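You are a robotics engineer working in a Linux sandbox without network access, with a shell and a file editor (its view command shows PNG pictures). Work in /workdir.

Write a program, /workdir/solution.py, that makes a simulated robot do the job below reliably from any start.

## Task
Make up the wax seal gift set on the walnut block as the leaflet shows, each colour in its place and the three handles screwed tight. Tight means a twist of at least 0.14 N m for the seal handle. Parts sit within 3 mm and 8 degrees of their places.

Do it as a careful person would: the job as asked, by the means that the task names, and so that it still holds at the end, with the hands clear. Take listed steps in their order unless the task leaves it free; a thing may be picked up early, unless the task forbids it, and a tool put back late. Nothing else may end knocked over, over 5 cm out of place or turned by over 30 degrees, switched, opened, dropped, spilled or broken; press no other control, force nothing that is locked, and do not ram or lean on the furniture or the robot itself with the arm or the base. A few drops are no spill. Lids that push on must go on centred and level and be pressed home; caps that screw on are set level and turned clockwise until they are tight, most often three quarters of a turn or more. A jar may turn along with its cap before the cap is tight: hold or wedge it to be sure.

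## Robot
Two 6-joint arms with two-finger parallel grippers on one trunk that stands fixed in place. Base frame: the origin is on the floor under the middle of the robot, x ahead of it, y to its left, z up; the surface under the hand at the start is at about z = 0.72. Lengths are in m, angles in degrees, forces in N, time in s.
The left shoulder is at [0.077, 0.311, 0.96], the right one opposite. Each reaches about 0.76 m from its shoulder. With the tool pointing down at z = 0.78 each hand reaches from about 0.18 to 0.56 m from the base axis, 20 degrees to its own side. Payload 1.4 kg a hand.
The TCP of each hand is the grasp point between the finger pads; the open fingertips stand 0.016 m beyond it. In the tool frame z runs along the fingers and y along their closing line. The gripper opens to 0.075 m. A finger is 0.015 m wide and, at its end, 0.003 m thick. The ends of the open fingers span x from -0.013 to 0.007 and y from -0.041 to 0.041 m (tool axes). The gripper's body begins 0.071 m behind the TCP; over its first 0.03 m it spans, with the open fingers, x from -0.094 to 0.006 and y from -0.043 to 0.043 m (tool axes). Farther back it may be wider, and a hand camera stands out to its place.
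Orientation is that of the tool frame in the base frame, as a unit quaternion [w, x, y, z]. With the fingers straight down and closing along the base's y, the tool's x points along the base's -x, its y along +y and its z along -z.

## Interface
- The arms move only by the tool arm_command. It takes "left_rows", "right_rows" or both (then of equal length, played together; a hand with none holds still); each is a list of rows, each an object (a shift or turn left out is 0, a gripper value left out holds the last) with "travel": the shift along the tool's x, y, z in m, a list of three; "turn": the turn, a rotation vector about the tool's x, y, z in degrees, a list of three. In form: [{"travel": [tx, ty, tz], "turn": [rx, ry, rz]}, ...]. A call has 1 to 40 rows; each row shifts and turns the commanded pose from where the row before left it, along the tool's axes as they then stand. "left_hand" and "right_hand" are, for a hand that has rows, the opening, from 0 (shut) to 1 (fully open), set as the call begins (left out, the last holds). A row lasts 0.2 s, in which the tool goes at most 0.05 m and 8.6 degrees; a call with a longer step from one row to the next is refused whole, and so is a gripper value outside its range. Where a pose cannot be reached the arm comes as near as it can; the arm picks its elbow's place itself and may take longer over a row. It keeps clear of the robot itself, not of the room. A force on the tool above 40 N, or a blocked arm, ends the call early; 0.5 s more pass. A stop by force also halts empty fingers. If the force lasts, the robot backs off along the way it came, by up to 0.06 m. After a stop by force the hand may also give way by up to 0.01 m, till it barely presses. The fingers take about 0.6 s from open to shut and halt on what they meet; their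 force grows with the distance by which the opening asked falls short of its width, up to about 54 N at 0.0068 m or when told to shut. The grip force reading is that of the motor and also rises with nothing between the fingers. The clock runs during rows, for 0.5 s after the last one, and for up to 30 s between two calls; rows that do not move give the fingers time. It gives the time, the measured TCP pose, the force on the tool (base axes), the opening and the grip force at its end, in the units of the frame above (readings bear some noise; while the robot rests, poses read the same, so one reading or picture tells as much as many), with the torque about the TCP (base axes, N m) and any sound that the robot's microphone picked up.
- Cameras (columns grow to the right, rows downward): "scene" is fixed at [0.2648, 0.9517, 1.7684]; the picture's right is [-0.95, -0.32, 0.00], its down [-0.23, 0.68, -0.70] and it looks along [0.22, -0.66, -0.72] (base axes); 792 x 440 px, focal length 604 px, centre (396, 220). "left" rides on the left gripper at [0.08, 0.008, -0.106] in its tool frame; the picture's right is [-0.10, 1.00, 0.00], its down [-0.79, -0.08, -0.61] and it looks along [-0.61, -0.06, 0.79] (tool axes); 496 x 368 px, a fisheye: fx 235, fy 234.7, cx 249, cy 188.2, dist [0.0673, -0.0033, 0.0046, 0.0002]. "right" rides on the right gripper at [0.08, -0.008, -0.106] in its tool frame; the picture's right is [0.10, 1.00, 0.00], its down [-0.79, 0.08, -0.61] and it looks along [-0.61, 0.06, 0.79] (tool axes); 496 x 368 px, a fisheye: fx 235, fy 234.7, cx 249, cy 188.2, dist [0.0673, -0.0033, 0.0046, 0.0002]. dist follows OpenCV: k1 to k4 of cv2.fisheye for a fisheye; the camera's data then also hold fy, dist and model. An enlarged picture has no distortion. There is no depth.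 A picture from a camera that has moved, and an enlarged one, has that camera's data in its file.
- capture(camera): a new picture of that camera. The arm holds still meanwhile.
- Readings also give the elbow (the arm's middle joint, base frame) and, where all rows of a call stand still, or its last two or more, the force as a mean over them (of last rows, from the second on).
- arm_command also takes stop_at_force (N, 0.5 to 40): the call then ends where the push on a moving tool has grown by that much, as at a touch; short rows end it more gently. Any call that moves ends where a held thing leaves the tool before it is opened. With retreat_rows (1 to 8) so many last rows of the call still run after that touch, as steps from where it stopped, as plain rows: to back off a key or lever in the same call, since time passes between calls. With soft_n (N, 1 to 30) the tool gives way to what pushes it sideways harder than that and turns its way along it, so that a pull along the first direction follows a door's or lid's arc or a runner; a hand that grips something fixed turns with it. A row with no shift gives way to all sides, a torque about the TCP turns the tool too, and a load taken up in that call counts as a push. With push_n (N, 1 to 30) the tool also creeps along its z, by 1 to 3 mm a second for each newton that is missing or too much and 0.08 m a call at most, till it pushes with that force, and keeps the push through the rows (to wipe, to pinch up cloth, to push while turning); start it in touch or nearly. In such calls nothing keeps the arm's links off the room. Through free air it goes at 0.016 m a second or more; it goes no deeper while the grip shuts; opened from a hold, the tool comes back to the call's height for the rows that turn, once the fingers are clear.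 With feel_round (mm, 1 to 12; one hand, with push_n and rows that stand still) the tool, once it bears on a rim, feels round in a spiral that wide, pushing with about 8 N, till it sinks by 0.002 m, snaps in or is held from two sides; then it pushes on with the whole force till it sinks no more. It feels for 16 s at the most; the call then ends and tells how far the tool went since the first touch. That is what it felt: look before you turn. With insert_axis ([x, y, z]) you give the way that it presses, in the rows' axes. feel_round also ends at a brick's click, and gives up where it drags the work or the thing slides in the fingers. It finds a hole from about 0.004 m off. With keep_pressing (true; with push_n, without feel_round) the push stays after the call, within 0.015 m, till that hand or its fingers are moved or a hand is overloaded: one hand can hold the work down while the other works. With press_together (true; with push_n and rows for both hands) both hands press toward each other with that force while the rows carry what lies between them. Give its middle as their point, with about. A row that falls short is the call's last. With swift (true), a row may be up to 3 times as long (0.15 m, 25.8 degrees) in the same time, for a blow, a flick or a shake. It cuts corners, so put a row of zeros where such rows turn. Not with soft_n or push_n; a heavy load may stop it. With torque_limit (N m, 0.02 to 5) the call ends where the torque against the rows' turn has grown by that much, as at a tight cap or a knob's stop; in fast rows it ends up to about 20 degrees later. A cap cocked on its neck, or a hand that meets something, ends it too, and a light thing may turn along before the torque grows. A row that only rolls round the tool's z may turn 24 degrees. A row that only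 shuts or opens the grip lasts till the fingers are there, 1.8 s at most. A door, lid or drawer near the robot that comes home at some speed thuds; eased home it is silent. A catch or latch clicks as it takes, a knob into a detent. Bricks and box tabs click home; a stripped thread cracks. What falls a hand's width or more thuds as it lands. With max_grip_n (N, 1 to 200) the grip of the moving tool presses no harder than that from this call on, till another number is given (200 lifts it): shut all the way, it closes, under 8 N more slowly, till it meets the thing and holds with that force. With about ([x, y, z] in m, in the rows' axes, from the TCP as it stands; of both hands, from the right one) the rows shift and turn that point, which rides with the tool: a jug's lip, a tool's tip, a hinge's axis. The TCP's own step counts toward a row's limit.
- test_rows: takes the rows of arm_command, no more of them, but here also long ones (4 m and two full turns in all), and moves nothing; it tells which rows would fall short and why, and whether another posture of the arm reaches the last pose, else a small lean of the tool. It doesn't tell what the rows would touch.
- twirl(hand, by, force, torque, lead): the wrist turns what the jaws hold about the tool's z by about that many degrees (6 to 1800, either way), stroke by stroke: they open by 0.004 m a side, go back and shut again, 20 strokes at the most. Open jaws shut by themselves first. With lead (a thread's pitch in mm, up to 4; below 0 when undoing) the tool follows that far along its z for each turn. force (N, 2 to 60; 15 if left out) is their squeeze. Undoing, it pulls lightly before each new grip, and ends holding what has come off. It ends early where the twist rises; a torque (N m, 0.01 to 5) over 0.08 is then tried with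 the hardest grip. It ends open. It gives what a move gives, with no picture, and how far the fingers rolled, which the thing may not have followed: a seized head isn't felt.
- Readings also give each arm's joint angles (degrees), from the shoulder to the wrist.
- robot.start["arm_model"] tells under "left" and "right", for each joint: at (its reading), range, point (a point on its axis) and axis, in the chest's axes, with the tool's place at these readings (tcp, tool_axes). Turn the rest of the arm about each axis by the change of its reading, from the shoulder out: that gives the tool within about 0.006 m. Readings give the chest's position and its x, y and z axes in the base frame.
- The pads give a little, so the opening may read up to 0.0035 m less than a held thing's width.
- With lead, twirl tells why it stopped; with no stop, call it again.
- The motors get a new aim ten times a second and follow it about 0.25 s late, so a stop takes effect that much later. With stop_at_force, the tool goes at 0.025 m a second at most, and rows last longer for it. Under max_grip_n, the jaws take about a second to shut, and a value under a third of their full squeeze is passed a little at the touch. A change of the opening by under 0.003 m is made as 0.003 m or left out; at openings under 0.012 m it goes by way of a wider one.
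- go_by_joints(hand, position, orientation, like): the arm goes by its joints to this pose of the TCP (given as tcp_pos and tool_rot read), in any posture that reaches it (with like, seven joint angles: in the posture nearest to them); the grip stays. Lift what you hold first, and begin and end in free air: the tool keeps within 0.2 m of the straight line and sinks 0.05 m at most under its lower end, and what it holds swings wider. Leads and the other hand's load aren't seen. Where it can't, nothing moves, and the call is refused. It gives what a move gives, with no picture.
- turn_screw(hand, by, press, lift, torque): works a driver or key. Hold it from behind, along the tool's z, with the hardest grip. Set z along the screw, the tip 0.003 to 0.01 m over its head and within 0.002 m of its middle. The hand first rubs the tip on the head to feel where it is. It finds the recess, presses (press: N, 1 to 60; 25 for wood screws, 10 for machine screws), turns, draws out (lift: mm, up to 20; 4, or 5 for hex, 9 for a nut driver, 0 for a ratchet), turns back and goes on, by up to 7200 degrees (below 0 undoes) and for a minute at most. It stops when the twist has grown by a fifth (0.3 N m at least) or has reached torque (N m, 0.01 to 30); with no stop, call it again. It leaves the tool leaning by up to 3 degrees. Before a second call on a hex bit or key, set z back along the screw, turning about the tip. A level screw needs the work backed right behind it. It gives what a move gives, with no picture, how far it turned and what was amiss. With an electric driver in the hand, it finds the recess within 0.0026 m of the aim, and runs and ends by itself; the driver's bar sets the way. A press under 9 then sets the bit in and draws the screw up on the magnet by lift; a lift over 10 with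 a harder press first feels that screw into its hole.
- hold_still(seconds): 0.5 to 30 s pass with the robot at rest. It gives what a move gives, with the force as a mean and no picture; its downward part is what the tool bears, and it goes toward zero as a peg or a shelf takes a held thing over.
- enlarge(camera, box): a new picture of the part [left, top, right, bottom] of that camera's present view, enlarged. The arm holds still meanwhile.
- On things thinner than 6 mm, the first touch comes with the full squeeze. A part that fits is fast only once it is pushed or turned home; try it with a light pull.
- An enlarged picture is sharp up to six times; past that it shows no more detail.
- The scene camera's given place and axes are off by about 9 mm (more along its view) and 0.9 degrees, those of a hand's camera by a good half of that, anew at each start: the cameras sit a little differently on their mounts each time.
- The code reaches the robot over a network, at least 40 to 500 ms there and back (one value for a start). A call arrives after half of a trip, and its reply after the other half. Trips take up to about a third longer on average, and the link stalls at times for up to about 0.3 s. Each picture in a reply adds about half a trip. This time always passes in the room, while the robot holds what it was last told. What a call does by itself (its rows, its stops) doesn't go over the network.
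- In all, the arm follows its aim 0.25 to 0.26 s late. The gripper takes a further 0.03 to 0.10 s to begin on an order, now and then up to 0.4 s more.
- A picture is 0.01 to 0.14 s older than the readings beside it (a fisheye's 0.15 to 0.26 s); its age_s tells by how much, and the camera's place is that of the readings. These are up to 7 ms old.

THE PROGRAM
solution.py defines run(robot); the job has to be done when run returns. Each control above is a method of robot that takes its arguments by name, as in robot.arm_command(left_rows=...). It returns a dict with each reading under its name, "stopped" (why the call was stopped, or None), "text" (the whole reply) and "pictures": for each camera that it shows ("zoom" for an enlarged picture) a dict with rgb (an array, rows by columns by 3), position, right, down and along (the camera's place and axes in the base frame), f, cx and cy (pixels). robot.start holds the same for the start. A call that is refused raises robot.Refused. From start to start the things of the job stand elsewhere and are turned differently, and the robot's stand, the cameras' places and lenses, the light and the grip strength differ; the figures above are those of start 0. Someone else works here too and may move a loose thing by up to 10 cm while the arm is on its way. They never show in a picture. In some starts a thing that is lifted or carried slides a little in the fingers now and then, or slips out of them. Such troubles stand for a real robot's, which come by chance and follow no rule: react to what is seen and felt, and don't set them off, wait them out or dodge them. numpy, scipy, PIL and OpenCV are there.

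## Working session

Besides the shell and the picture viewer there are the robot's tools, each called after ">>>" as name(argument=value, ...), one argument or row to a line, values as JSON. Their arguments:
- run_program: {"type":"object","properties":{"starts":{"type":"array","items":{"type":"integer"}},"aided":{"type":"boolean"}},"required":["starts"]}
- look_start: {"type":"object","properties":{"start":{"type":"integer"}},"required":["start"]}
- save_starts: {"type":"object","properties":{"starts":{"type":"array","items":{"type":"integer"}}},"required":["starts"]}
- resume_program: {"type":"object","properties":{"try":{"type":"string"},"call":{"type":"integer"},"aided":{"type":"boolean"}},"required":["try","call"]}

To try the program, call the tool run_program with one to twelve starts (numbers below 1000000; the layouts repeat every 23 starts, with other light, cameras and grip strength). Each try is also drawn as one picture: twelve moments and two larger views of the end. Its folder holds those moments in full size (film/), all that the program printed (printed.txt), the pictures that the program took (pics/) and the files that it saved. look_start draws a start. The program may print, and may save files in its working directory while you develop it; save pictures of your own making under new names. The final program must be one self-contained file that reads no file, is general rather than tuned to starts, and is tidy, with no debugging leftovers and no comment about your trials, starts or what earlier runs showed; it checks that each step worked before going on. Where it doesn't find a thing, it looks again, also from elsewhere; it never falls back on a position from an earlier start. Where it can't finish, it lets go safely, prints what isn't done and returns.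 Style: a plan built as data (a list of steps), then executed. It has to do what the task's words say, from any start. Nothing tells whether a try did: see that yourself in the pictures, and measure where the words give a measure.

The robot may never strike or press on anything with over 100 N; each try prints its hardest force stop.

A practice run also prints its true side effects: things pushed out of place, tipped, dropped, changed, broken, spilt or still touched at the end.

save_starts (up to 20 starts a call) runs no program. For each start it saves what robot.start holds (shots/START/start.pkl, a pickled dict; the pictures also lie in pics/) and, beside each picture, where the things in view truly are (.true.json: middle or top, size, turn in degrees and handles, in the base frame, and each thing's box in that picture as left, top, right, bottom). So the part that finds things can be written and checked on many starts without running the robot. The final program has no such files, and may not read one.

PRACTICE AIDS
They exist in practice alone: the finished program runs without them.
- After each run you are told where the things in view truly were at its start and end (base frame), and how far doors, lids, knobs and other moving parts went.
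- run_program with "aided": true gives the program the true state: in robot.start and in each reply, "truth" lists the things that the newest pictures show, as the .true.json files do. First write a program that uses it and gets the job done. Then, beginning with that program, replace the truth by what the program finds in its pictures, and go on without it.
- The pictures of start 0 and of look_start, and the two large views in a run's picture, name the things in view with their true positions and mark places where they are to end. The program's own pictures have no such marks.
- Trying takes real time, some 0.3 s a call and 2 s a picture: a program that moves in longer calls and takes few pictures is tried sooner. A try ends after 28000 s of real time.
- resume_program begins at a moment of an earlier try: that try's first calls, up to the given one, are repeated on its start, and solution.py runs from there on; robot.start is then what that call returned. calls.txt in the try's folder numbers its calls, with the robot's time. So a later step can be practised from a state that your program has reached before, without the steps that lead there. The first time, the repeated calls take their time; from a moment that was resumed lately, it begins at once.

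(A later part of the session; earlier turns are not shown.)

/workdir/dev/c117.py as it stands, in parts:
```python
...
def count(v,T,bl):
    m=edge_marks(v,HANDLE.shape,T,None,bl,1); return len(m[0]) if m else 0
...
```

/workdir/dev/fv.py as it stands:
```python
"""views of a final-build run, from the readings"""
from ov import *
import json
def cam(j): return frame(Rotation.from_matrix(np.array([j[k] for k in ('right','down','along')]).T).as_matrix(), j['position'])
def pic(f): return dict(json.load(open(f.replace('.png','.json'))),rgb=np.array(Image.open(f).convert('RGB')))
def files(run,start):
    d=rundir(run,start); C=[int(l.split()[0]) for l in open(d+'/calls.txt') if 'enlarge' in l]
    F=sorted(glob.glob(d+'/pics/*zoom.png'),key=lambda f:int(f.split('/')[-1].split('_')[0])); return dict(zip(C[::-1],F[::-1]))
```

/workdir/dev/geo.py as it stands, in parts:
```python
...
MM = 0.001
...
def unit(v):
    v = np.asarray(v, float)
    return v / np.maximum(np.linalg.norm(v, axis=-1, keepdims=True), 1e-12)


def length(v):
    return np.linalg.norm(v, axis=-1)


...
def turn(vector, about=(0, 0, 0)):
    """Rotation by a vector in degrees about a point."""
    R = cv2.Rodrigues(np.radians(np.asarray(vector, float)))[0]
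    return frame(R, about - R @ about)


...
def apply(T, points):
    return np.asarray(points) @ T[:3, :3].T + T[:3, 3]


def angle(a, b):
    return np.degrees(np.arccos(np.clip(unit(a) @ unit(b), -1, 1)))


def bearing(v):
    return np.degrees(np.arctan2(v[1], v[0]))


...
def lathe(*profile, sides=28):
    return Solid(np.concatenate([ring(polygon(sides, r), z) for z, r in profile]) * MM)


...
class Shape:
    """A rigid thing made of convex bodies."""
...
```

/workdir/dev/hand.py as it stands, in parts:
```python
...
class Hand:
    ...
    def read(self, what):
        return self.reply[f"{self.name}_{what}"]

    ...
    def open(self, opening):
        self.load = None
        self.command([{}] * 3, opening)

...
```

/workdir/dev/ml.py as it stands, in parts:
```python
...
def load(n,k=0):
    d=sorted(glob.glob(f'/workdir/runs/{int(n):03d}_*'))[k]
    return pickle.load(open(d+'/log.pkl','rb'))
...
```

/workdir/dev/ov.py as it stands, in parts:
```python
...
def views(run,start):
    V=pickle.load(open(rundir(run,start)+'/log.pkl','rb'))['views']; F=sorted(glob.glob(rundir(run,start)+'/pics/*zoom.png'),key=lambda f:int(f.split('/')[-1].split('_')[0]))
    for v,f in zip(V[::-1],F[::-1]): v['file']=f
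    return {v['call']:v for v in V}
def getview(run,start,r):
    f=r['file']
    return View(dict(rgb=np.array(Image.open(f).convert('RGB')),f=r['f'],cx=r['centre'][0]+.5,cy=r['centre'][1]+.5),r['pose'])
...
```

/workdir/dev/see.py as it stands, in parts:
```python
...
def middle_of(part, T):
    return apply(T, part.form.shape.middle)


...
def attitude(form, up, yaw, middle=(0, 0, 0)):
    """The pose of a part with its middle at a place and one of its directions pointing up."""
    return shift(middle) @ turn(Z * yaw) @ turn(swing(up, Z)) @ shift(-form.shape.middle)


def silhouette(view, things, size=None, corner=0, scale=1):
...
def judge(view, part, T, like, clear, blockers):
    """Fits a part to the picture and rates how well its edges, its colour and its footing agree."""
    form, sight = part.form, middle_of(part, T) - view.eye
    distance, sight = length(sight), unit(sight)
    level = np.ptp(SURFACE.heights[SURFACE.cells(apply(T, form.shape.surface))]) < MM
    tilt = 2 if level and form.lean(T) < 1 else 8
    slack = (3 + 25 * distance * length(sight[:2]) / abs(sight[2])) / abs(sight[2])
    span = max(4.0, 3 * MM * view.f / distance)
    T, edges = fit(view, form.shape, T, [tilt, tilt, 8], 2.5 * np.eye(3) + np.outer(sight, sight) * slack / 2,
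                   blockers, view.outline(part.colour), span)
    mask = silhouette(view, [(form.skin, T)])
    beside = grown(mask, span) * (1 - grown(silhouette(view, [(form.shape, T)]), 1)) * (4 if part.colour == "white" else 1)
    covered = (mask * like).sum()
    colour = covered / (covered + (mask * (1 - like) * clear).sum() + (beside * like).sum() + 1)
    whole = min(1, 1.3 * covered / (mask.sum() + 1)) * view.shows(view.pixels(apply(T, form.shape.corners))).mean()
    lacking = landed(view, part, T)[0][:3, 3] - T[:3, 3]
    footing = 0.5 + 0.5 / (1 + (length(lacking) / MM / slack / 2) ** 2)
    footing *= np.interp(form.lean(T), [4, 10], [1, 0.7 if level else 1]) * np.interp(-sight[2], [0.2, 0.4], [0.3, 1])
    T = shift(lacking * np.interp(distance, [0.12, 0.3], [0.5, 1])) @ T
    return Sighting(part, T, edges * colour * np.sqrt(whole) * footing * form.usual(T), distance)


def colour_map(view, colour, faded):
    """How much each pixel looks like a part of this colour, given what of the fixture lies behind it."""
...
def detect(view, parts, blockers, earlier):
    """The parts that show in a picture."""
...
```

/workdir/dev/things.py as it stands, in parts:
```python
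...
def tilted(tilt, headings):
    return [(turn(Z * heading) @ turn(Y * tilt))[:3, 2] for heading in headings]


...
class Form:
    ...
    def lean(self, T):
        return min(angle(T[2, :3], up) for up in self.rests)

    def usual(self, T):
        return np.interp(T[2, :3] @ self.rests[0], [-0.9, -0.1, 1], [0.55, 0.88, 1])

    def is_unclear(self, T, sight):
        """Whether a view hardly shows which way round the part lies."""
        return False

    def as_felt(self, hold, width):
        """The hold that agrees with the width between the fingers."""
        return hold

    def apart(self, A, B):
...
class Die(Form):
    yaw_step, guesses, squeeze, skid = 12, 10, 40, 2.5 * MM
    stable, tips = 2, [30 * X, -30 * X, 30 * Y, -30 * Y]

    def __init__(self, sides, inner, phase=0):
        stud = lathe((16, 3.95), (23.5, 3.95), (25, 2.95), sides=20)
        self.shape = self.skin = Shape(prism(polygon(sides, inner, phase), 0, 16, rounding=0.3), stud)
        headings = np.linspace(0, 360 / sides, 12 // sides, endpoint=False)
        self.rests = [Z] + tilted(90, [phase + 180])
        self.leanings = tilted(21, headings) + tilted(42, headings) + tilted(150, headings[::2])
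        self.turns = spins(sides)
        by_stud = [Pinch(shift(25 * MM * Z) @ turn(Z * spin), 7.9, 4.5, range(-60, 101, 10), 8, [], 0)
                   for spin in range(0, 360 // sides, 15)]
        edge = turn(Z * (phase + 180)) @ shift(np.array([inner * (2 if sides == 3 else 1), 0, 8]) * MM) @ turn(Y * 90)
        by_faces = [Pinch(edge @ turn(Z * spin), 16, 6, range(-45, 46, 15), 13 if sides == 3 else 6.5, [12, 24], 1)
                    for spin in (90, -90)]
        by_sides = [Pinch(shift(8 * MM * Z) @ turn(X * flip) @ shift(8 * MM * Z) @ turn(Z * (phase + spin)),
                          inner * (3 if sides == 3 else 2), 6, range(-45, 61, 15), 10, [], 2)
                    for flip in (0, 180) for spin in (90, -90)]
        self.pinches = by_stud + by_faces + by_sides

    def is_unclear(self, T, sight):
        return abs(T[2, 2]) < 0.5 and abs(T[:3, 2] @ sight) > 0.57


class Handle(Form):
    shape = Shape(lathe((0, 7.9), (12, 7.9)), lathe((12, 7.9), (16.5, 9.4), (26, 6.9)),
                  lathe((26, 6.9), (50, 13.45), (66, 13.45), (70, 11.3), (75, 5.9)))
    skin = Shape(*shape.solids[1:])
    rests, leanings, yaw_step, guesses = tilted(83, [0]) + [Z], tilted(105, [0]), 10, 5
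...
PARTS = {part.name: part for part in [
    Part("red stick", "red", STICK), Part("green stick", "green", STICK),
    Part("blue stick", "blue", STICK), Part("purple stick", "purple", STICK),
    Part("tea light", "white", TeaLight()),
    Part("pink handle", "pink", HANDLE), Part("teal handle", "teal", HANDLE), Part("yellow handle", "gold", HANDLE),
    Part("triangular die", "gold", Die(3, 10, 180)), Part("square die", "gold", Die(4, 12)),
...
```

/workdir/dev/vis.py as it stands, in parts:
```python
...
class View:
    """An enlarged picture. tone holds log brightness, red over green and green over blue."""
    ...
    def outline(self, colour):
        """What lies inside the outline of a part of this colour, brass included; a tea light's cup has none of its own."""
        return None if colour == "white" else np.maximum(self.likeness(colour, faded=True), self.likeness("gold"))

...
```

View /tmp/m.png

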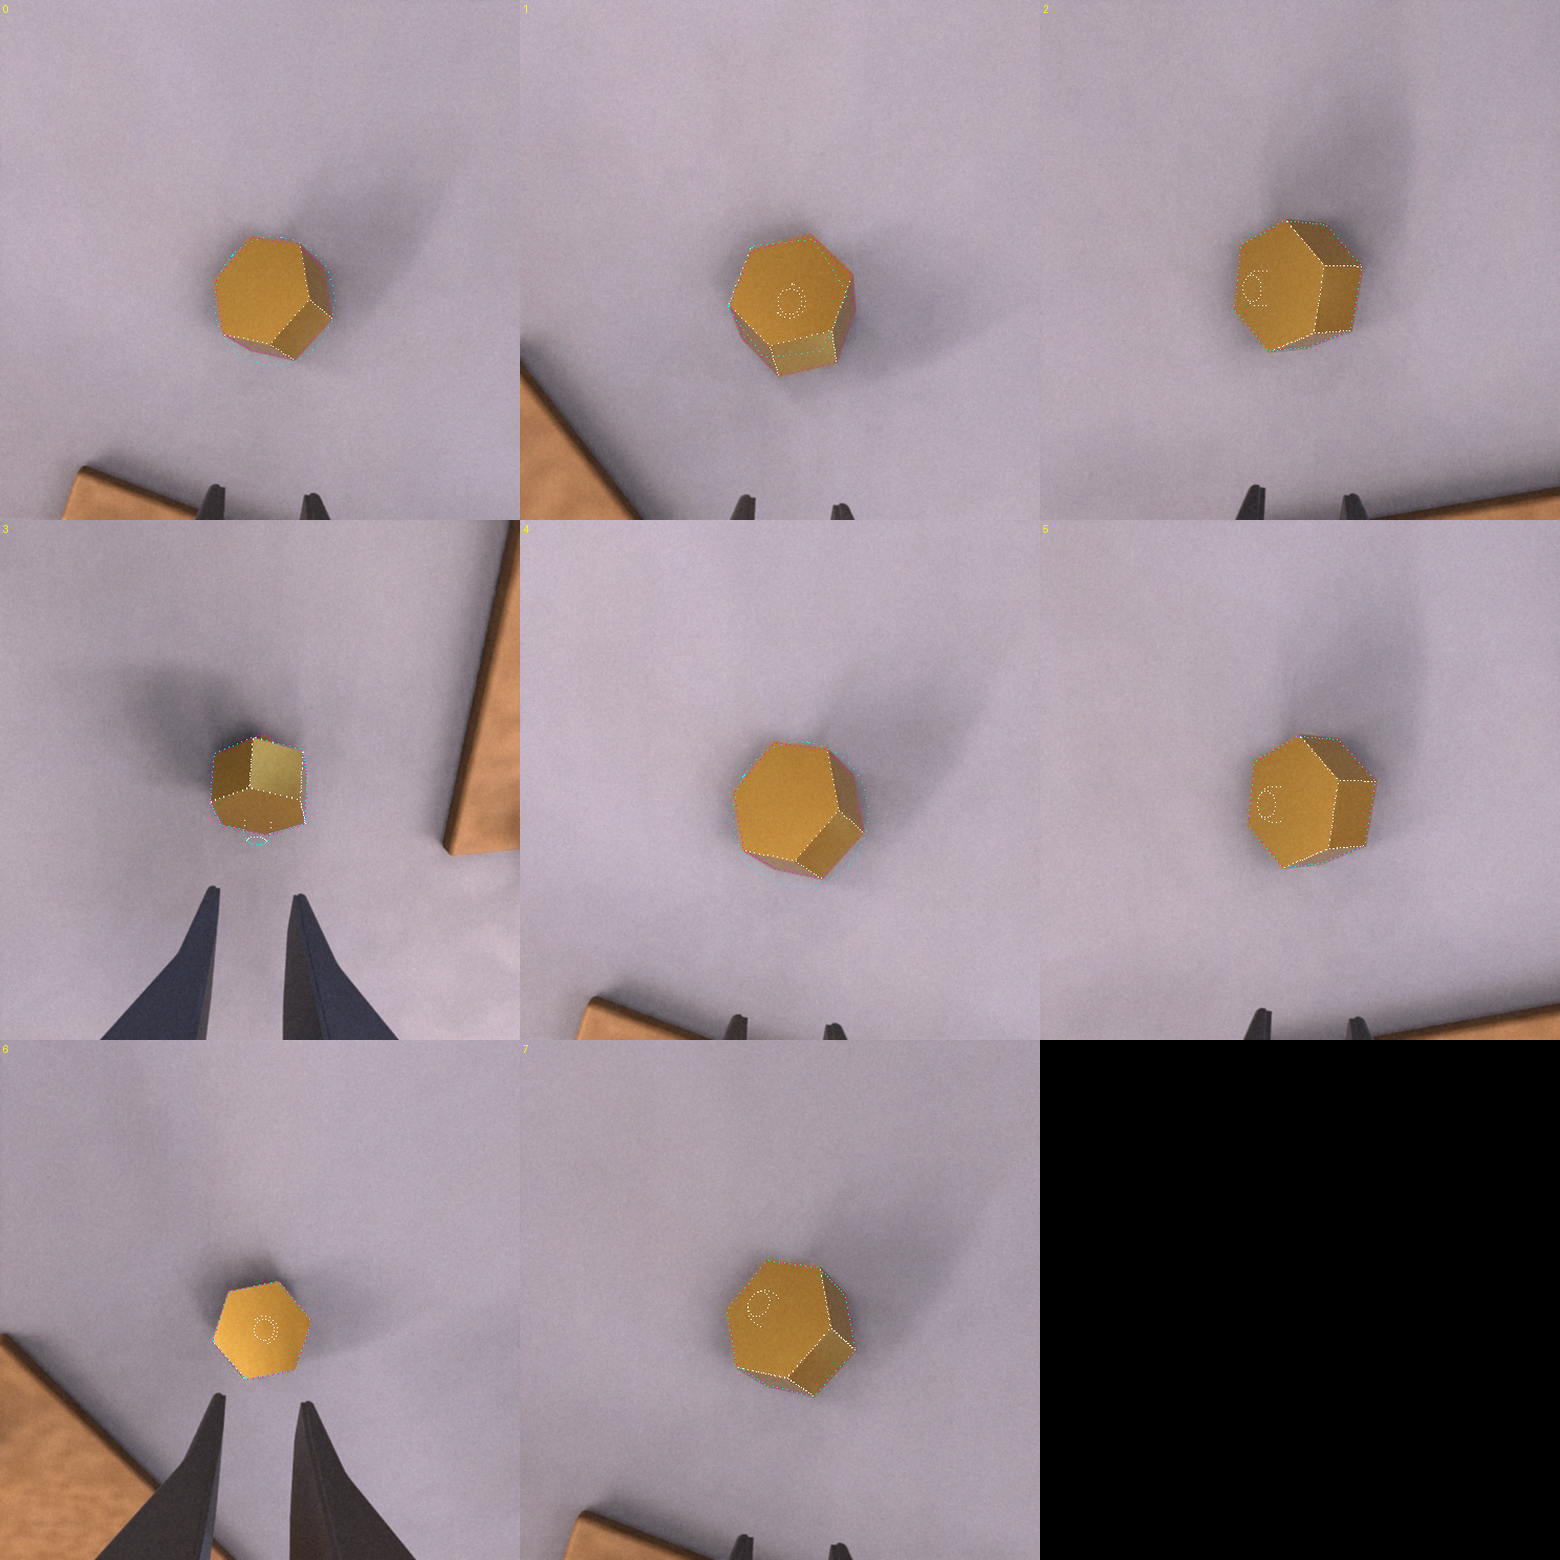

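```bash
cd /workdir/dev; export OMP_NUM_THREADS=1; head -30 e10.py e11.py e12.py e13.py | cut -c1-220; cat > c119.py <<'E'
"""roughness where a stud should show"""
from fv import *
import gc
FLIP=turn(X*180,8*MM*Z); STUD=Shape(PARTS['square die'].form.shape.solids[1])
def rough(v,T):
    m=silhouette(v,[(STUD,T)])>0
    b=v.tone[...,0][m]
    return np.ptp(np.percentile(b,[5,95])) if m.sum()>10 else np.nan, m.sum()
rows=[]
for c,f,pose in pickle.load(open('c118.pkl','rb')):
    v=View(pic(f),pose); part=PARTS['hexagonal die']; like=colour_map(v,'gold',True); spot=np.array([-.199,-.339,-.015])
    s=max((judge(v,part,attitude(part.form,up,yaw,spot),like,np.ones_like(like),[]) for up in tilted(140,[0]) for yaw in range(0,360,15)),key=lambda s:s.score)
    print('UPSIDE DOWN',c,'%.2f'%s.score,rough(v,s.pose@FLIP),'facing %.2f'%(unit(v.eye-spot)@s.pose[:3,2]))
for run in (44,46,47,48,50):
  for d in sorted(glob.glob('/workdir/runs/%03d_start*'%run)):
    if not os.path.exists(d+'/log.pkl'): continue
    start=d.split('start')[-1]; gc.collect()
    for c,r in views(run,start).items():
        I=[(n,T,q) for n,T,q in r['items'] if 'die' in n and not r['load'] and n not in r.get('placed',{})]
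        if I:
            v=getview(0,0,r)
            for n,T,q in I:
                mid=middle_of(PARTS[n],T); facing=unit(v.eye-mid)@T[:3,2]
                rows.append((f'{run}/{start}/{c}',n,q,length(v.eye-mid),facing,angle(T[:3,2],Z),*rough(v,T if facing>0 else T@FLIP)))
pickle.dump(rows,open('c119.pkl','wb'))
for nm,sel in (('close stud',lambda r:r[3]<.3 and r[4]>0 and r[2]>.38),('far stud',lambda r:r[3]>=.3 and r[4]>0 and r[2]>.38),('close base',lambda r:r[3]<.3 and r[4]<-.3 and r[2]>.3),('far base',lambda r:r[3]>=.3 and r[4]<-.3 and r[2]>.3)):
    A=[r for r in rows if sel(r)]
    if A: print(nm,len(A),np.nanpercentile([r[6] for r in A],[0,1,5,25,50,75,95,100]))
print(*[[round(x,2) if not isinstance(x,str) else x for x in map(lambda x:x if isinstance(x,str) else float(x),r)] for r in sorted((r for r in rows if r[3]<.3 and r[4]>0 and r[2]>.38),key=lambda r:r[6])[:12]],sep='\n')
print('tilt>110',[(r[0],round(float(r[2]),2),round(float(r[5]))) for r in rows if r[5]>110])
E
timeout 570 python3 c119.py
```

```text
==> e10.py <==

def run(robot):
    try: trial(Recorder(robot))
    finally: save()
def trial(robot):
    H={n:Hand(robot,n) for n in SIDE}
    robot.capture(camera='scene')
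    c=known('walnut'); y0=c[0]['centre'][1] if c else 0.025
    def go(h,p,d,tag):
        T=next(h.vantages(np.array(p),d)); h.follow(h.arc(h.pose,T),rest=0); v=h.enlarge([149,0,349,200]); LOG[-1]['tag']=tag; LOG[-1]['aim']=p
    def park(h): h.follow(h.arc(h.pose,tool_pose([.3,.44*SIDE[h.name],.95])),rest=0)
    for h in H.values(): park(h); calibrate(h); LOG[-1]['tag']='cal'
    for h in H.values():
        s=SIDE[h.name]
        go(h,[.54,.025+.03*s,.745],.42,'block')
        c=known('walnut'); y0=c[0]['centre'][1] if c else y0
        for x,y in ((.64,.13),(.64,.39),(.37,.39),(.37,.13)): go(h,[x,y0+s*y,.735],.36,'survey')
        P=[t for t in TRUTH['all'] if any(k in t['name'] for k in ('seal die','wax stick','tea light','seal handle')) and t['centre'][0]<.8 and t['centre'][1]*s>0]
        for t in sorted(P,key=lambda t:t['centre'][1]): go(h,t['centre'],.22,'close '+t['name'])
        park(h)
    LOG[0]['all']=TRUTH['all']

==> e11.py <==
import pickle
def run(robot):
    H=[Hand(robot,n) for n in SIDE]; cmd={h.name:h.reading for h in H}; L=[]; rng=np.random.default_rng(1)
    def go(targets,n,rest,tag,**k):
        a={}
        for h in H:
            A,B=cmd[h.name],targets[h.name]; r,p=offset(A,B); P=np.array([nudged(A,r*i/n,p*i/n) for i in range(n+1)])
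            a[h.name+'_rows']=[{"travel":S[:3,3].tolist(),"turn":turn_of(S).tolist()} for S in inv(P[:-1])@P[1:]]+[{}]*rest; cmd[h.name]=B
        r=robot.arm_command(**a,**k)
        for h in H: h.reply=r
        L.append(dict(tag=tag,n=n,rest=rest,stopped=r['stopped'],text=r['text'],**{h.name:dict(cmd=cmd[h.name],read=h.reading,q=h.read('joint angles'),F=h.read('contact_force'),M=h.read('wrist_torque')) for h in H}))
    for x,y,lean in ((.5,.17,20),(.36,.3,0),(.63,.17,35)):
        home={h.name:tool_pose([x,y*SIDE[h.name],.87],np.degrees(np.arctan2(y-.3,x-.06))*SIDE[h.name],lean) for h in H}
        go(home,14,1,'far')
        for i in range(36):
            s=rng.choice([1,2,4,8]); 
            if i%3==0: T={n:nudged(home[n],rng.normal(0,1.5,3),rng.normal(0,8*MM,3)) for n in SIDE}
            else: T={n:nudged(cmd[n],rng.normal(0,.3*s,3),rng.normal(0,s*MM,3)) for n in SIDE}
            go(T,int(rng.choice([2,3,5])),int(rng.choice([0,1,1,3])),'small')
            if i%12==5: go(dict(cmd),1,4,'still')
    pickle.dump(L,open('log.pkl','wb'))

==> e12.py <==
import pickle
def run(robot):
    L=[]; rng=np.random.default_rng(2)
    H=[Hand(robot,n) for n in SIDE]
    for h in H: h.follow(h.arc(tool_pose([0.3, 0.45 * SIDE[h.name], 0.96])))
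    for h in H:
        n=0
        while n<(330 if h.name=='left' else 120):
            p=np.array([rng.uniform(.12,.45),rng.uniform(-.15,.3)*SIDE[h.name],rng.uniform(.74,1.0)])
            d=p-hub(h.name); T=tool_pose(p,np.degrees(np.arctan2(d[1],d[0])),rng.uniform(-30,50))@turn(X*rng.uniform(-25,25))@turn(Z*rng.uniform(-100,100))
            if h.room(T)<7: continue
            n+=1; S=inv(h.reading)@T
            try: t=robot.test_rows(**{h.name+'_rows':[{"travel":S[:3,3].tolist(),"turn":turn_of(S).tolist()}]})['text']
            except robot.Refused as e: t='REFUSED '+str(e)
            L.append((h.name,T,t))
    pickle.dump(L,open('log.pkl','wb'))

==> e13.py <==

import pickle
def run(robot):
    L=[]; rng=np.random.default_rng(3)
    H=[Hand(robot,n) for n in SIDE]
    for h in H: h.follow(h.arc(tool_pose([0.3, 0.45 * SIDE[h.name], 0.96])))
    for h in H:
        n=0
        while n<(600 if h.name=='left' else 200):
            p=np.array([rng.uniform(.22,.38),rng.uniform(-.05,.5)*SIDE[h.name],rng.uniform(.725,.86)])
            d=p-hub(h.name); T=tool_pose(p,np.degrees(np.arctan2(d[1],d[0])),rng.uniform(-35,55))@turn(X*rng.uniform(-60,60))@turn(Z*rng.uniform(-115,115))
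            if h.room(T)<5 or apply(T,BODY.corners)[:,2].min()<0.72: continue
            if apply(T,BODY.corners)[:,0].min()>0.24: continue
            n+=1; path=h.arc(shift(Z*0.12)@T); path=path[2:-1:3]+[path[-1],T]
            S=inv(np.array([h.reading]+path[:-1]))@np.array(path)
            try: t=robot.test_rows(**{h.name+'_rows':[{"travel":s[:3,3].tolist(),"turn":turn_of(s).tolist()} for s in S]})['text']
            except robot.Refused as e: t='REFUSED '+str(e)
            L.append((h.name,T,t,len(S)))
    pickle.dump(L,open('log.pkl','wb'))
UPSIDE DOWN 272 0.18 (np.float64(0.052971839904785156), np.int64(1071)) facing -0.83
UPSIDE DOWN 312 0.16 (np.float64(0.06157250404357928), np.int64(1318)) facing -0.84
UPSIDE DOWN 350 0.19 (np.float64(0.05018968582153338), np.int64(1313)) facing -0.77
UPSIDE DOWN 353 0.09 (np.float64(0.5448321342468265), np.int64(817)) facing -0.96
UPSIDE DOWN 365 0.17 (np.float64(0.04346344470977748), np.int64(1320)) facing -0.82
UPSIDE DOWN 445 0.19 (np.float64(0.054649877548218484), np.int64(1322)) facing -0.78
UPSIDE DOWN 448 0.38 (np.float64(0.12261533737182617), np.int64(593)) facing -1.00
UPSIDE DOWN 459 0.17 (np.float64(0.05096640586853063), np.int64(1310)) facing -0.82
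close stud 413 [0.29 0.41 0.48 0.69 0.82 0.93 1.13 1.33]
far stud 308 [0.03 0.37 0.44 0.57 0.68 0.83 1.08 1.49]
close base 5 [0.19 0.19 0.2  0.22 0.41 0.58 0.6  0.61]
far base 13 [0.04 0.07 0.18 0.42 0.54 0.68 0.79 0.89]
['46/211/291', 'square die', 0.66, 0.2, 0.93, 0.31, 0.29, 1203.0]
['50/260/319', 'triangular die', 0.54, 0.2, 0.99, 10.72, 0.36, 1011.0]
['47/229/333', 'triangular die', 0.57, 0.19, 1.0, 31.81, 0.4, 593.0]
['50/228/62', 'triangular die', 0.64, 0.3, 0.94, 0.79, 0.4, 410.0]
['46/212/307', 'triangular die', 0.73, 0.2, 0.93, 0.18, 0.41, 1193.0]
['44/113/316', 'triangular die', 0.69, 0.2, 0.93, 0.44, 0.41, 1185.0]
['50/242/269', 'hexagonal die', 0.67, 0.2, 0.93, 0.56, 0.41, 1205.0]
['44/131/327', 'hexagonal die', 0.69, 0.2, 0.93, 0.5, 0.42, 1196.0]
['47/221/61', 'triangular die', 0.55, 0.3, 0.91, 0.78, 0.42, 371.0]
['50/214/314', 'triangular die', 0.57, 0.2, 0.96, 1.46, 0.42, 1131.0]
['46/214/311', 'triangular die', 0.56, 0.2, 0.96, 0.93, 0.43, 1124.0]
['47/223/328', 'hexagonal die', 0.71, 0.2, 0.93, 0.49, 0.43, 1197.0]
tilt>110 []
```

```bash
cd /workdir/dev; export OMP_NUM_THREADS=1; mkdir -p old/v053; cp geo.py vis.py things.py hand.py see.py plan.py work.py job.py old/v053/; python3 - <<'E'
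def edit(f,*pairs):
    s=open(f).read()
    for a,b in pairs:
        assert s.count(a)==1,a; s=s.replace(a,b)
    open(f,'w').write(s)
edit('things.py',
('''        return min(angle(T[2, :3], up) for up in self.rests)
''','''        return min(angle((T @ self.turns)[:, 2, :3], up).min() for up in self.rests)
'''),
('''        """Whether a view hardly shows which way round the part lies."""
        return False
''','''        """Whether a view hardly shows which way round the part lies."""
        return False

    def is_blank(self, view, T):
        """Whether a picture shows a smooth face where, one way round, the part would have a stud."""
        return False
'''),
('''    stable, tips = 2, [30 * X, -30 * X, 30 * Y, -30 * Y]
''','''    stable, tips = 2, [30 * X, -30 * X, 30 * Y, -30 * Y]
    stud, flip = lathe((16, 3.95), (23.5, 3.95), (25, 2.95), sides=20), turn(X * 180, 8 * MM * Z)
'''),
('''        stud = lathe((16, 3.95), (23.5, 3.95), (25, 2.95), sides=20)
''',''),
('''rounding=0.3), stud)''','''rounding=0.3), self.stud)'''),
('''        self.rests = [Z] + tilted(90, [phase + 180])
        self.leanings = tilted(21, headings) + tilted(42, headings) + tilted(150, headings[::2])
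''','''        self.rests = [Z] + tilted(90, [phase + 180]) + tilted(180 - bearing([inner - 2.95, 9]), [phase + 180])
        self.leanings = tilted(21, headings) + tilted(42, headings)
'''),
('''        return abs(T[2, 2]) < 0.5 and abs(T[:3, 2] @ sight) > 0.57
''','''        return abs(T[2, 2]) < 0.5 and abs(T[:3, 2] @ sight) > 0.57

    def is_blank(self, view, T):
        facing = unit(view.eye - apply(T, self.shape.middle)) @ T[:3, 2]
        bright = view.tone[silhouette(view, [(Shape(self.stud), T if facing > 0 else T @ self.flip)]) > 0, 0]
        return abs(facing) > 0.4 and len(bright) > 100 and np.ptp(np.percentile(bright, [5, 95])) < 0.2
'''))
edit('see.py',
('''                   blockers, view.outline(part.colour), span)
    mask = silhouette(view, [(form.skin, T)])
''','''                   blockers, view.outline(part.colour), span)
    blank = form.is_blank(view, T)
    if blank and sight @ T[:3, 2] < 0:
        return judge(view, part, T @ form.flip, like, clear, blockers)
    mask = silhouette(view, [(form.skin, T)])
'''),
('''footing * form.usual(T), distance)''','''footing * (1 if blank else form.usual(T)), distance)'''))
E
sed -n 55,66p ../solution.py; sed -n 164,190p ../solution.py; cat > c120.py <<'E'
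from fv import *
for c,f,pose in pickle.load(open('c118.pkl','rb')):
    v=View(pic(f),pose)
    print(c,[(s.part.name[:3],round(float(s.score),2),round(angle(s.pose[:3,2],Z)),(middle_of(s.part,s.pose)*1000).round()) for s in detect(v,[p for p in PARTS.values() if p.colour=='gold'],[],[])])
E
python3 c120.py
```

```text
    return np.asarray(points) @ T[:3, :3].T + T[:3, 3]


def angle(a, b):
    return np.degrees(np.arccos(np.clip(unit(a) @ unit(b), -1, 1)))


def bearing(v):
    return np.degrees(np.arctan2(v[1], v[0]))


def swing(a, b):
class Shape:
    """A rigid thing made of convex bodies."""

    def __init__(self, *solids):
        self.solids = solids
        self.corners = np.concatenate([s.corners for s in solids])
        self.middle = np.r_[self.corners[:, :2].mean(0), (self.corners[:, 2].min() + self.corners[:, 2].max()) / 2]
        self.radius = length(self.corners - self.middle).max()

    @cached_property
    def surface(self):
        """Points a few millimetres apart all over the thing."""
        points = [self.corners]
        for solid in self.solids:
            steps = [np.linspace(a, b, int((b - a) / (3.5 * MM)) + 2) for a, b in zip(solid.corners.min(0), solid.corners.max(0))]
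            grid = np.array(list(product(*steps)))
            depth = grid @ solid.planes[:, :3].T + solid.planes[:, 3]
            onto = grid - solid.planes[depth.argmax(1), :3] * depth.max(1, keepdims=True)
            points.append(onto[(abs(depth.max(1)) < 2 * MM) & (solid.distance(onto) < 0.2 * MM)])
        return np.concatenate(points)

    def distance(self, points):
        return np.min([s.distance(points) for s in self.solids], 0)

    def entry(self, eye, points):
        return np.min([s.entry(eye, points) for s in self.solids], 0)

272 [('hex', 0.42, 141, array([-198., -336.,  -15.]))]
312 [('hex', 0.39, 142, array([-194., -336.,  -15.]))]
350 [('hex', 0.45, 141, array([-199., -334.,  -15.]))]
353 [('hex', 0.24, 39, array([-199., -335.,  -11.]))]
365 [('hex', 0.4, 141, array([-197., -335.,  -15.]))]
445 [('hex', 0.45, 141, array([-198., -334.,  -15.]))]
448 [('hex', 0.88, 144, array([-195., -333.,  -17.]))]
459 [('hex', 0.4, 141, array([-197., -335.,  -15.]))]
```

```bash
cd /workdir; ls; ls dev | head -200; diff -u dev/old/v053/things.py dev/things.py; diff -u dev/old/v053/see.py dev/see.py; cmp solution.py dev/old/final053.py && echo same
```

```text
dev
pics
runs
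shots
solution.py
start0
am.py
build.py
c100.py
c101.py
c102.py
c103.py
c104.py
c105.py
c106.py
c107.py
c108.py
c109.py
c110.py
c111.py
c111_0.pkl
c111_1.pkl
c112.py
c113.py
c114.py
c115.pkl
c115.py
c116.py
c117.py
c118.pkl
c118.py
c119.pkl
c119.py
c120.py
c14.py
c15.py
c17.py
c19.py
c20.py
c21.py
c22.py
c23.py
c24.py
c25.py
c26.py
c27.py
c28.py
c28_old.py
c29.py
c30.py
c31.py
c32.py
c33.py
c34.py
c35.py
c36.py
c37.py
c38.py
c39.py
c40.py
c41.py
c42.py
c43.py
c44.py
c45.py
c46.py
c47.py
c48.py
c49.py
c50.py
c51.py
c52.py
c53.py
c54.py
c55.py
c56.py
c57.py
c58.py
c59.py
c60.py
c61.py
c62.py
c63.py
c64.py
c65.py
c66.py
c67.py
c68.py
c69.py
c70.py
c71.py
c72.py
c73.py
c74.pkl
c74.py
c75.py
c76.pkl
c76.py
c77.py
c78.py
c79.py
c80.py
c81.py
c81_30.pkl
c81_31.pkl
c81_h30.pkl
c81_h31.pkl
c82.py
c83.py
c84.py
c85.py
c86.py
c87.py
c88.py
c90.py
c91.py
c92.py
c93.py
c94.py
c95.py
c96.py
c97.py
c98.py
c99.py
cp.py
cq.py
dbg.py
e10.py
e11.py
e12.py
e13.py
e5.py
e7.py
e8.py
endv.py
err018.pkl
fp.py
fv.py
geo.py
hand.py
held.pkl
job.py
lib.py
loceval.py
mk.sh
ml.py
mo.py
mont.py
old
ov.py
plan.py
poses018.pkl
poses018b.pkl
rec.py
sb.sh
see.py
sits.pkl
sits277.pkl
sm.sh
sv.py
things.py
tr.py
vis.py
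work.py
x1.py
xl.py
--- dev/old/v053/things.py	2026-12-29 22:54:14.924638200 +0000
+++ dev/things.py	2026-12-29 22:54:14.939456689 +0000
@@ -123,7 +123,7 @@
     views = [0, 25, 66, 81], [1.5, 0, 0, 2.5]
 
     def lean(self, T):
-        return min(angle(T[2, :3], up) for up in self.rests)
+        return min(angle((T @ self.turns)[:, 2, :3], up).min() for up in self.rests)
 
     def usual(self, T):
         return np.interp(T[2, :3] @ self.rests[0], [-0.9, -0.1, 1], [0.55, 0.88, 1])
@@ -132,6 +132,10 @@
         """Whether a view hardly shows which way round the part lies."""
         return False
 
+    def is_blank(self, view, T):
+        """Whether a picture shows a smooth face where, one way round, the part would have a stud."""
+        return False
+
     def as_felt(self, hold, width):
         """The hold that agrees with the width between the fingers."""
         return hold
@@ -169,13 +173,13 @@
 class Die(Form):
     yaw_step, guesses, squeeze, skid = 12, 10, 40, 2.5 * MM
     stable, tips = 2, [30 * X, -30 * X, 30 * Y, -30 * Y]
+    stud, flip = lathe((16, 3.95), (23.5, 3.95), (25, 2.95), sides=20), turn(X * 180, 8 * MM * Z)
 
     def __init__(self, sides, inner, phase=0):
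-        stud = lathe((16, 3.95), (23.5, 3.95), (25, 2.95), sides=20)
-        self.shape = self.skin = Shape(prism(polygon(sides, inner, phase), 0, 16, rounding=0.3), stud)
+        self.shape = self.skin = Shape(prism(polygon(sides, inner, phase), 0, 16, rounding=0.3), self.stud)
         headings = np.linspace(0, 360 / sides, 12 // sides, endpoint=False)
-        self.rests = [Z] + tilted(90, [phase + 180])
-        self.leanings = tilted(21, headings) + tilted(42, headings) + tilted(150, headings[::2])
+        self.rests = [Z] + tilted(90, [phase + 180]) + tilted(180 - bearing([inner - 2.95, 9]), [phase + 180])
+        self.leanings = tilted(21, headings) + tilted(42, headings)
         self.turns = spins(sides)
         by_stud = [Pinch(shift(25 * MM * Z) @ turn(Z * spin), 7.9, 4.5, range(-60, 101, 10), 8, [], 0)
                    for spin in range(0, 360 // sides, 15)]
@@ -190,6 +194,11 @@
     def is_unclear(self, T, sight):
         return abs(T[2, 2]) < 0.5 and abs(T[:3, 2] @ sight) > 0.57
 
+    def is_blank(self, view, T):
+        facing = unit(view.eye - apply(T, self.shape.middle)) @ T[:3, 2]
+        bright = view.tone[silhouette(view, [(Shape(self.stud), T if facing > 0 else T @ self.flip)]) > 0, 0]
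+        return abs(facing) > 0.4 and len(bright) > 100 and np.ptp(np.percentile(bright, [5, 95])) < 0.2
+
 
 class Handle(Form):
     shape = Shape(lathe((0, 7.9), (12, 7.9)), lathe((12, 7.9), (16.5, 9.4), (26, 6.9)),
--- dev/old/v053/see.py	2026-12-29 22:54:14.924678970 +0000
+++ dev/see.py	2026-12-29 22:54:14.939741819 +0000
@@ -112,6 +112,9 @@
     span = max(4.0, 3 * MM * view.f / distance)
     T, edges = fit(view, form.shape, T, [tilt, tilt, 8], 2.5 * np.eye(3) + np.outer(sight, sight) * slack / 2,
                    blockers, view.outline(part.colour), span)
+    blank = form.is_blank(view, T)
+    if blank and sight @ T[:3, 2] < 0:
+        return judge(view, part, T @ form.flip, like, clear, blockers)
     mask = silhouette(view, [(form.skin, T)])
     beside = grown(mask, span) * (1 - grown(silhouette(view, [(form.shape, T)]), 1)) * (4 if part.colour == "white" else 1)
     covered = (mask * like).sum()
@@ -121,7 +124,7 @@
     footing = 0.5 + 0.5 / (1 + (length(lacking) / MM / slack / 2) ** 2)
     footing *= np.interp(form.lean(T), [4, 10], [1, 0.7 if level else 1]) * np.interp(-sight[2], [0.2, 0.4], [0.3, 1])
     T = shift(lacking * np.interp(distance, [0.12, 0.3], [0.5, 1])) @ T
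-    return Sighting(part, T, edges * colour * np.sqrt(whole) * footing * form.usual(T), distance)
+    return Sighting(part, T, edges * colour * np.sqrt(whole) * footing * (1 if blank else form.usual(T)), distance)
 
 
 def colour_map(view, colour, faded):
same
```

```bash
cd /workdir/dev; cat build.py; cat endv.py; cat c120.py; cat ov.py; ls ../tries 2>/dev/null | tail -30
```

```text
"""build.py [final | steps=0,1,5 | resume=RUN,START,STEP]"""
import sys,glob,pickle,base64
A=dict(a.split('=') if '=' in a else (a,1) for a in sys.argv[1:])
s=''.join(open(f'/workdir/dev/{f}.py').read() for f in 'geo vis things hand see plan work job'.split())
if 'final' not in A:
    R=''
    if 'resume' in A:
        run,start,step=map(int,A['resume'].split(',')); d=glob.glob(f'/workdir/runs/{run:03d}_start{start}')[0]
        m=[m for m in pickle.load(open(d+'/log.pkl','rb'))['marks'] if m['step']==step][0]; R=base64.b64encode(pickle.dumps(m)).decode(); print(d.split('/')[-1],'call',m['call'])
    s+='\nLIMIT=%s'%A.get('limit',4)+'\nRESUME=%r\nSTEPS=%r\n'%(R,[int(x) for x in A['steps'].split(',')] if 'steps' in A else None)+open('/workdir/dev/tr.py').read()
if 'exp' in A: s+=open('/workdir/dev/%s.py'%A['exp']).read()
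open('/workdir/solution.py','w').write(s); compile(s,'s','exec')
"""endv.py RUN: the last two close-ups of each start"""
import sys,glob; from mont import mont
from PIL import Image, ImageDraw; import numpy as np
ims=[]
for d in sorted(glob.glob('/workdir/runs/%03d_start*'%int(sys.argv[1]))):
    F=sorted(glob.glob(d+'/pics/*zoom.png'),key=lambda f:int(f.split('/')[-1].split('_')[0]))
    for f in F[-2:]:
        im=Image.open(f).convert('RGB').resize((400,400)); ImageDraw.Draw(im).text((3,15),d.split('start')[-1],fill=(255,255,0)); ims.append(np.array(im))
mont(ims,cols=5,w=320)
from fv import *
for c,f,pose in pickle.load(open('c118.pkl','rb')):
    v=View(pic(f),pose)
    print(c,[(s.part.name[:3],round(float(s.score),2),round(angle(s.pose[:3,2],Z)),(middle_of(s.part,s.pose)*1000).round()) for s in detect(v,[p for p in PARTS.values() if p.colour=='gold'],[],[])])
"""ov.py RUN START calls [cols width]: overlays"""
from lib import *
from PIL import Image, ImageDraw
def rundir(run,start): return glob.glob(f'/workdir/runs/{int(run):03d}_start{start}')[0]
def views(run,start):
    V=pickle.load(open(rundir(run,start)+'/log.pkl','rb'))['views']; F=sorted(glob.glob(rundir(run,start)+'/pics/*zoom.png'),key=lambda f:int(f.split('/')[-1].split('_')[0]))
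    for v,f in zip(V[::-1],F[::-1]): v['file']=f
    return {v['call']:v for v in V}
def getview(run,start,r):
    f=r['file']
    return View(dict(rgb=np.array(Image.open(f).convert('RGB')),f=r['f'],cx=r['centre'][0]+.5,cy=r['centre'][1]+.5),r['pose'])
if __name__=='__main__':
    run,start=sys.argv[1:3]; V=views(run,start); ims=[]; calls=[]
    for a in sys.argv[3].split(','):
        lo,hi=map(int,(a+'-'+a).split('-')[:2]); calls+=[c for c in V if lo<=c<=hi]
    for c in calls:
        r=V[c]; v=getview(run,start,r)
        im=Image.fromarray(overlay(v,[(FIXTURE,HERE,(0,255,255))]*('loc' in r)+[(PARTS[n].form.shape,T,(255,0,255)) for n,T,q in r['items']]))
        ImageDraw.Draw(im).text((3,15),'call %d'%c,fill=(255,255,0)); ims.append(np.array(im))
    mont(ims,cols=int(sys.argv[4]) if len(sys.argv)>4 else 3,w=int(sys.argv[5]) if len(sys.argv)>5 else None)
```

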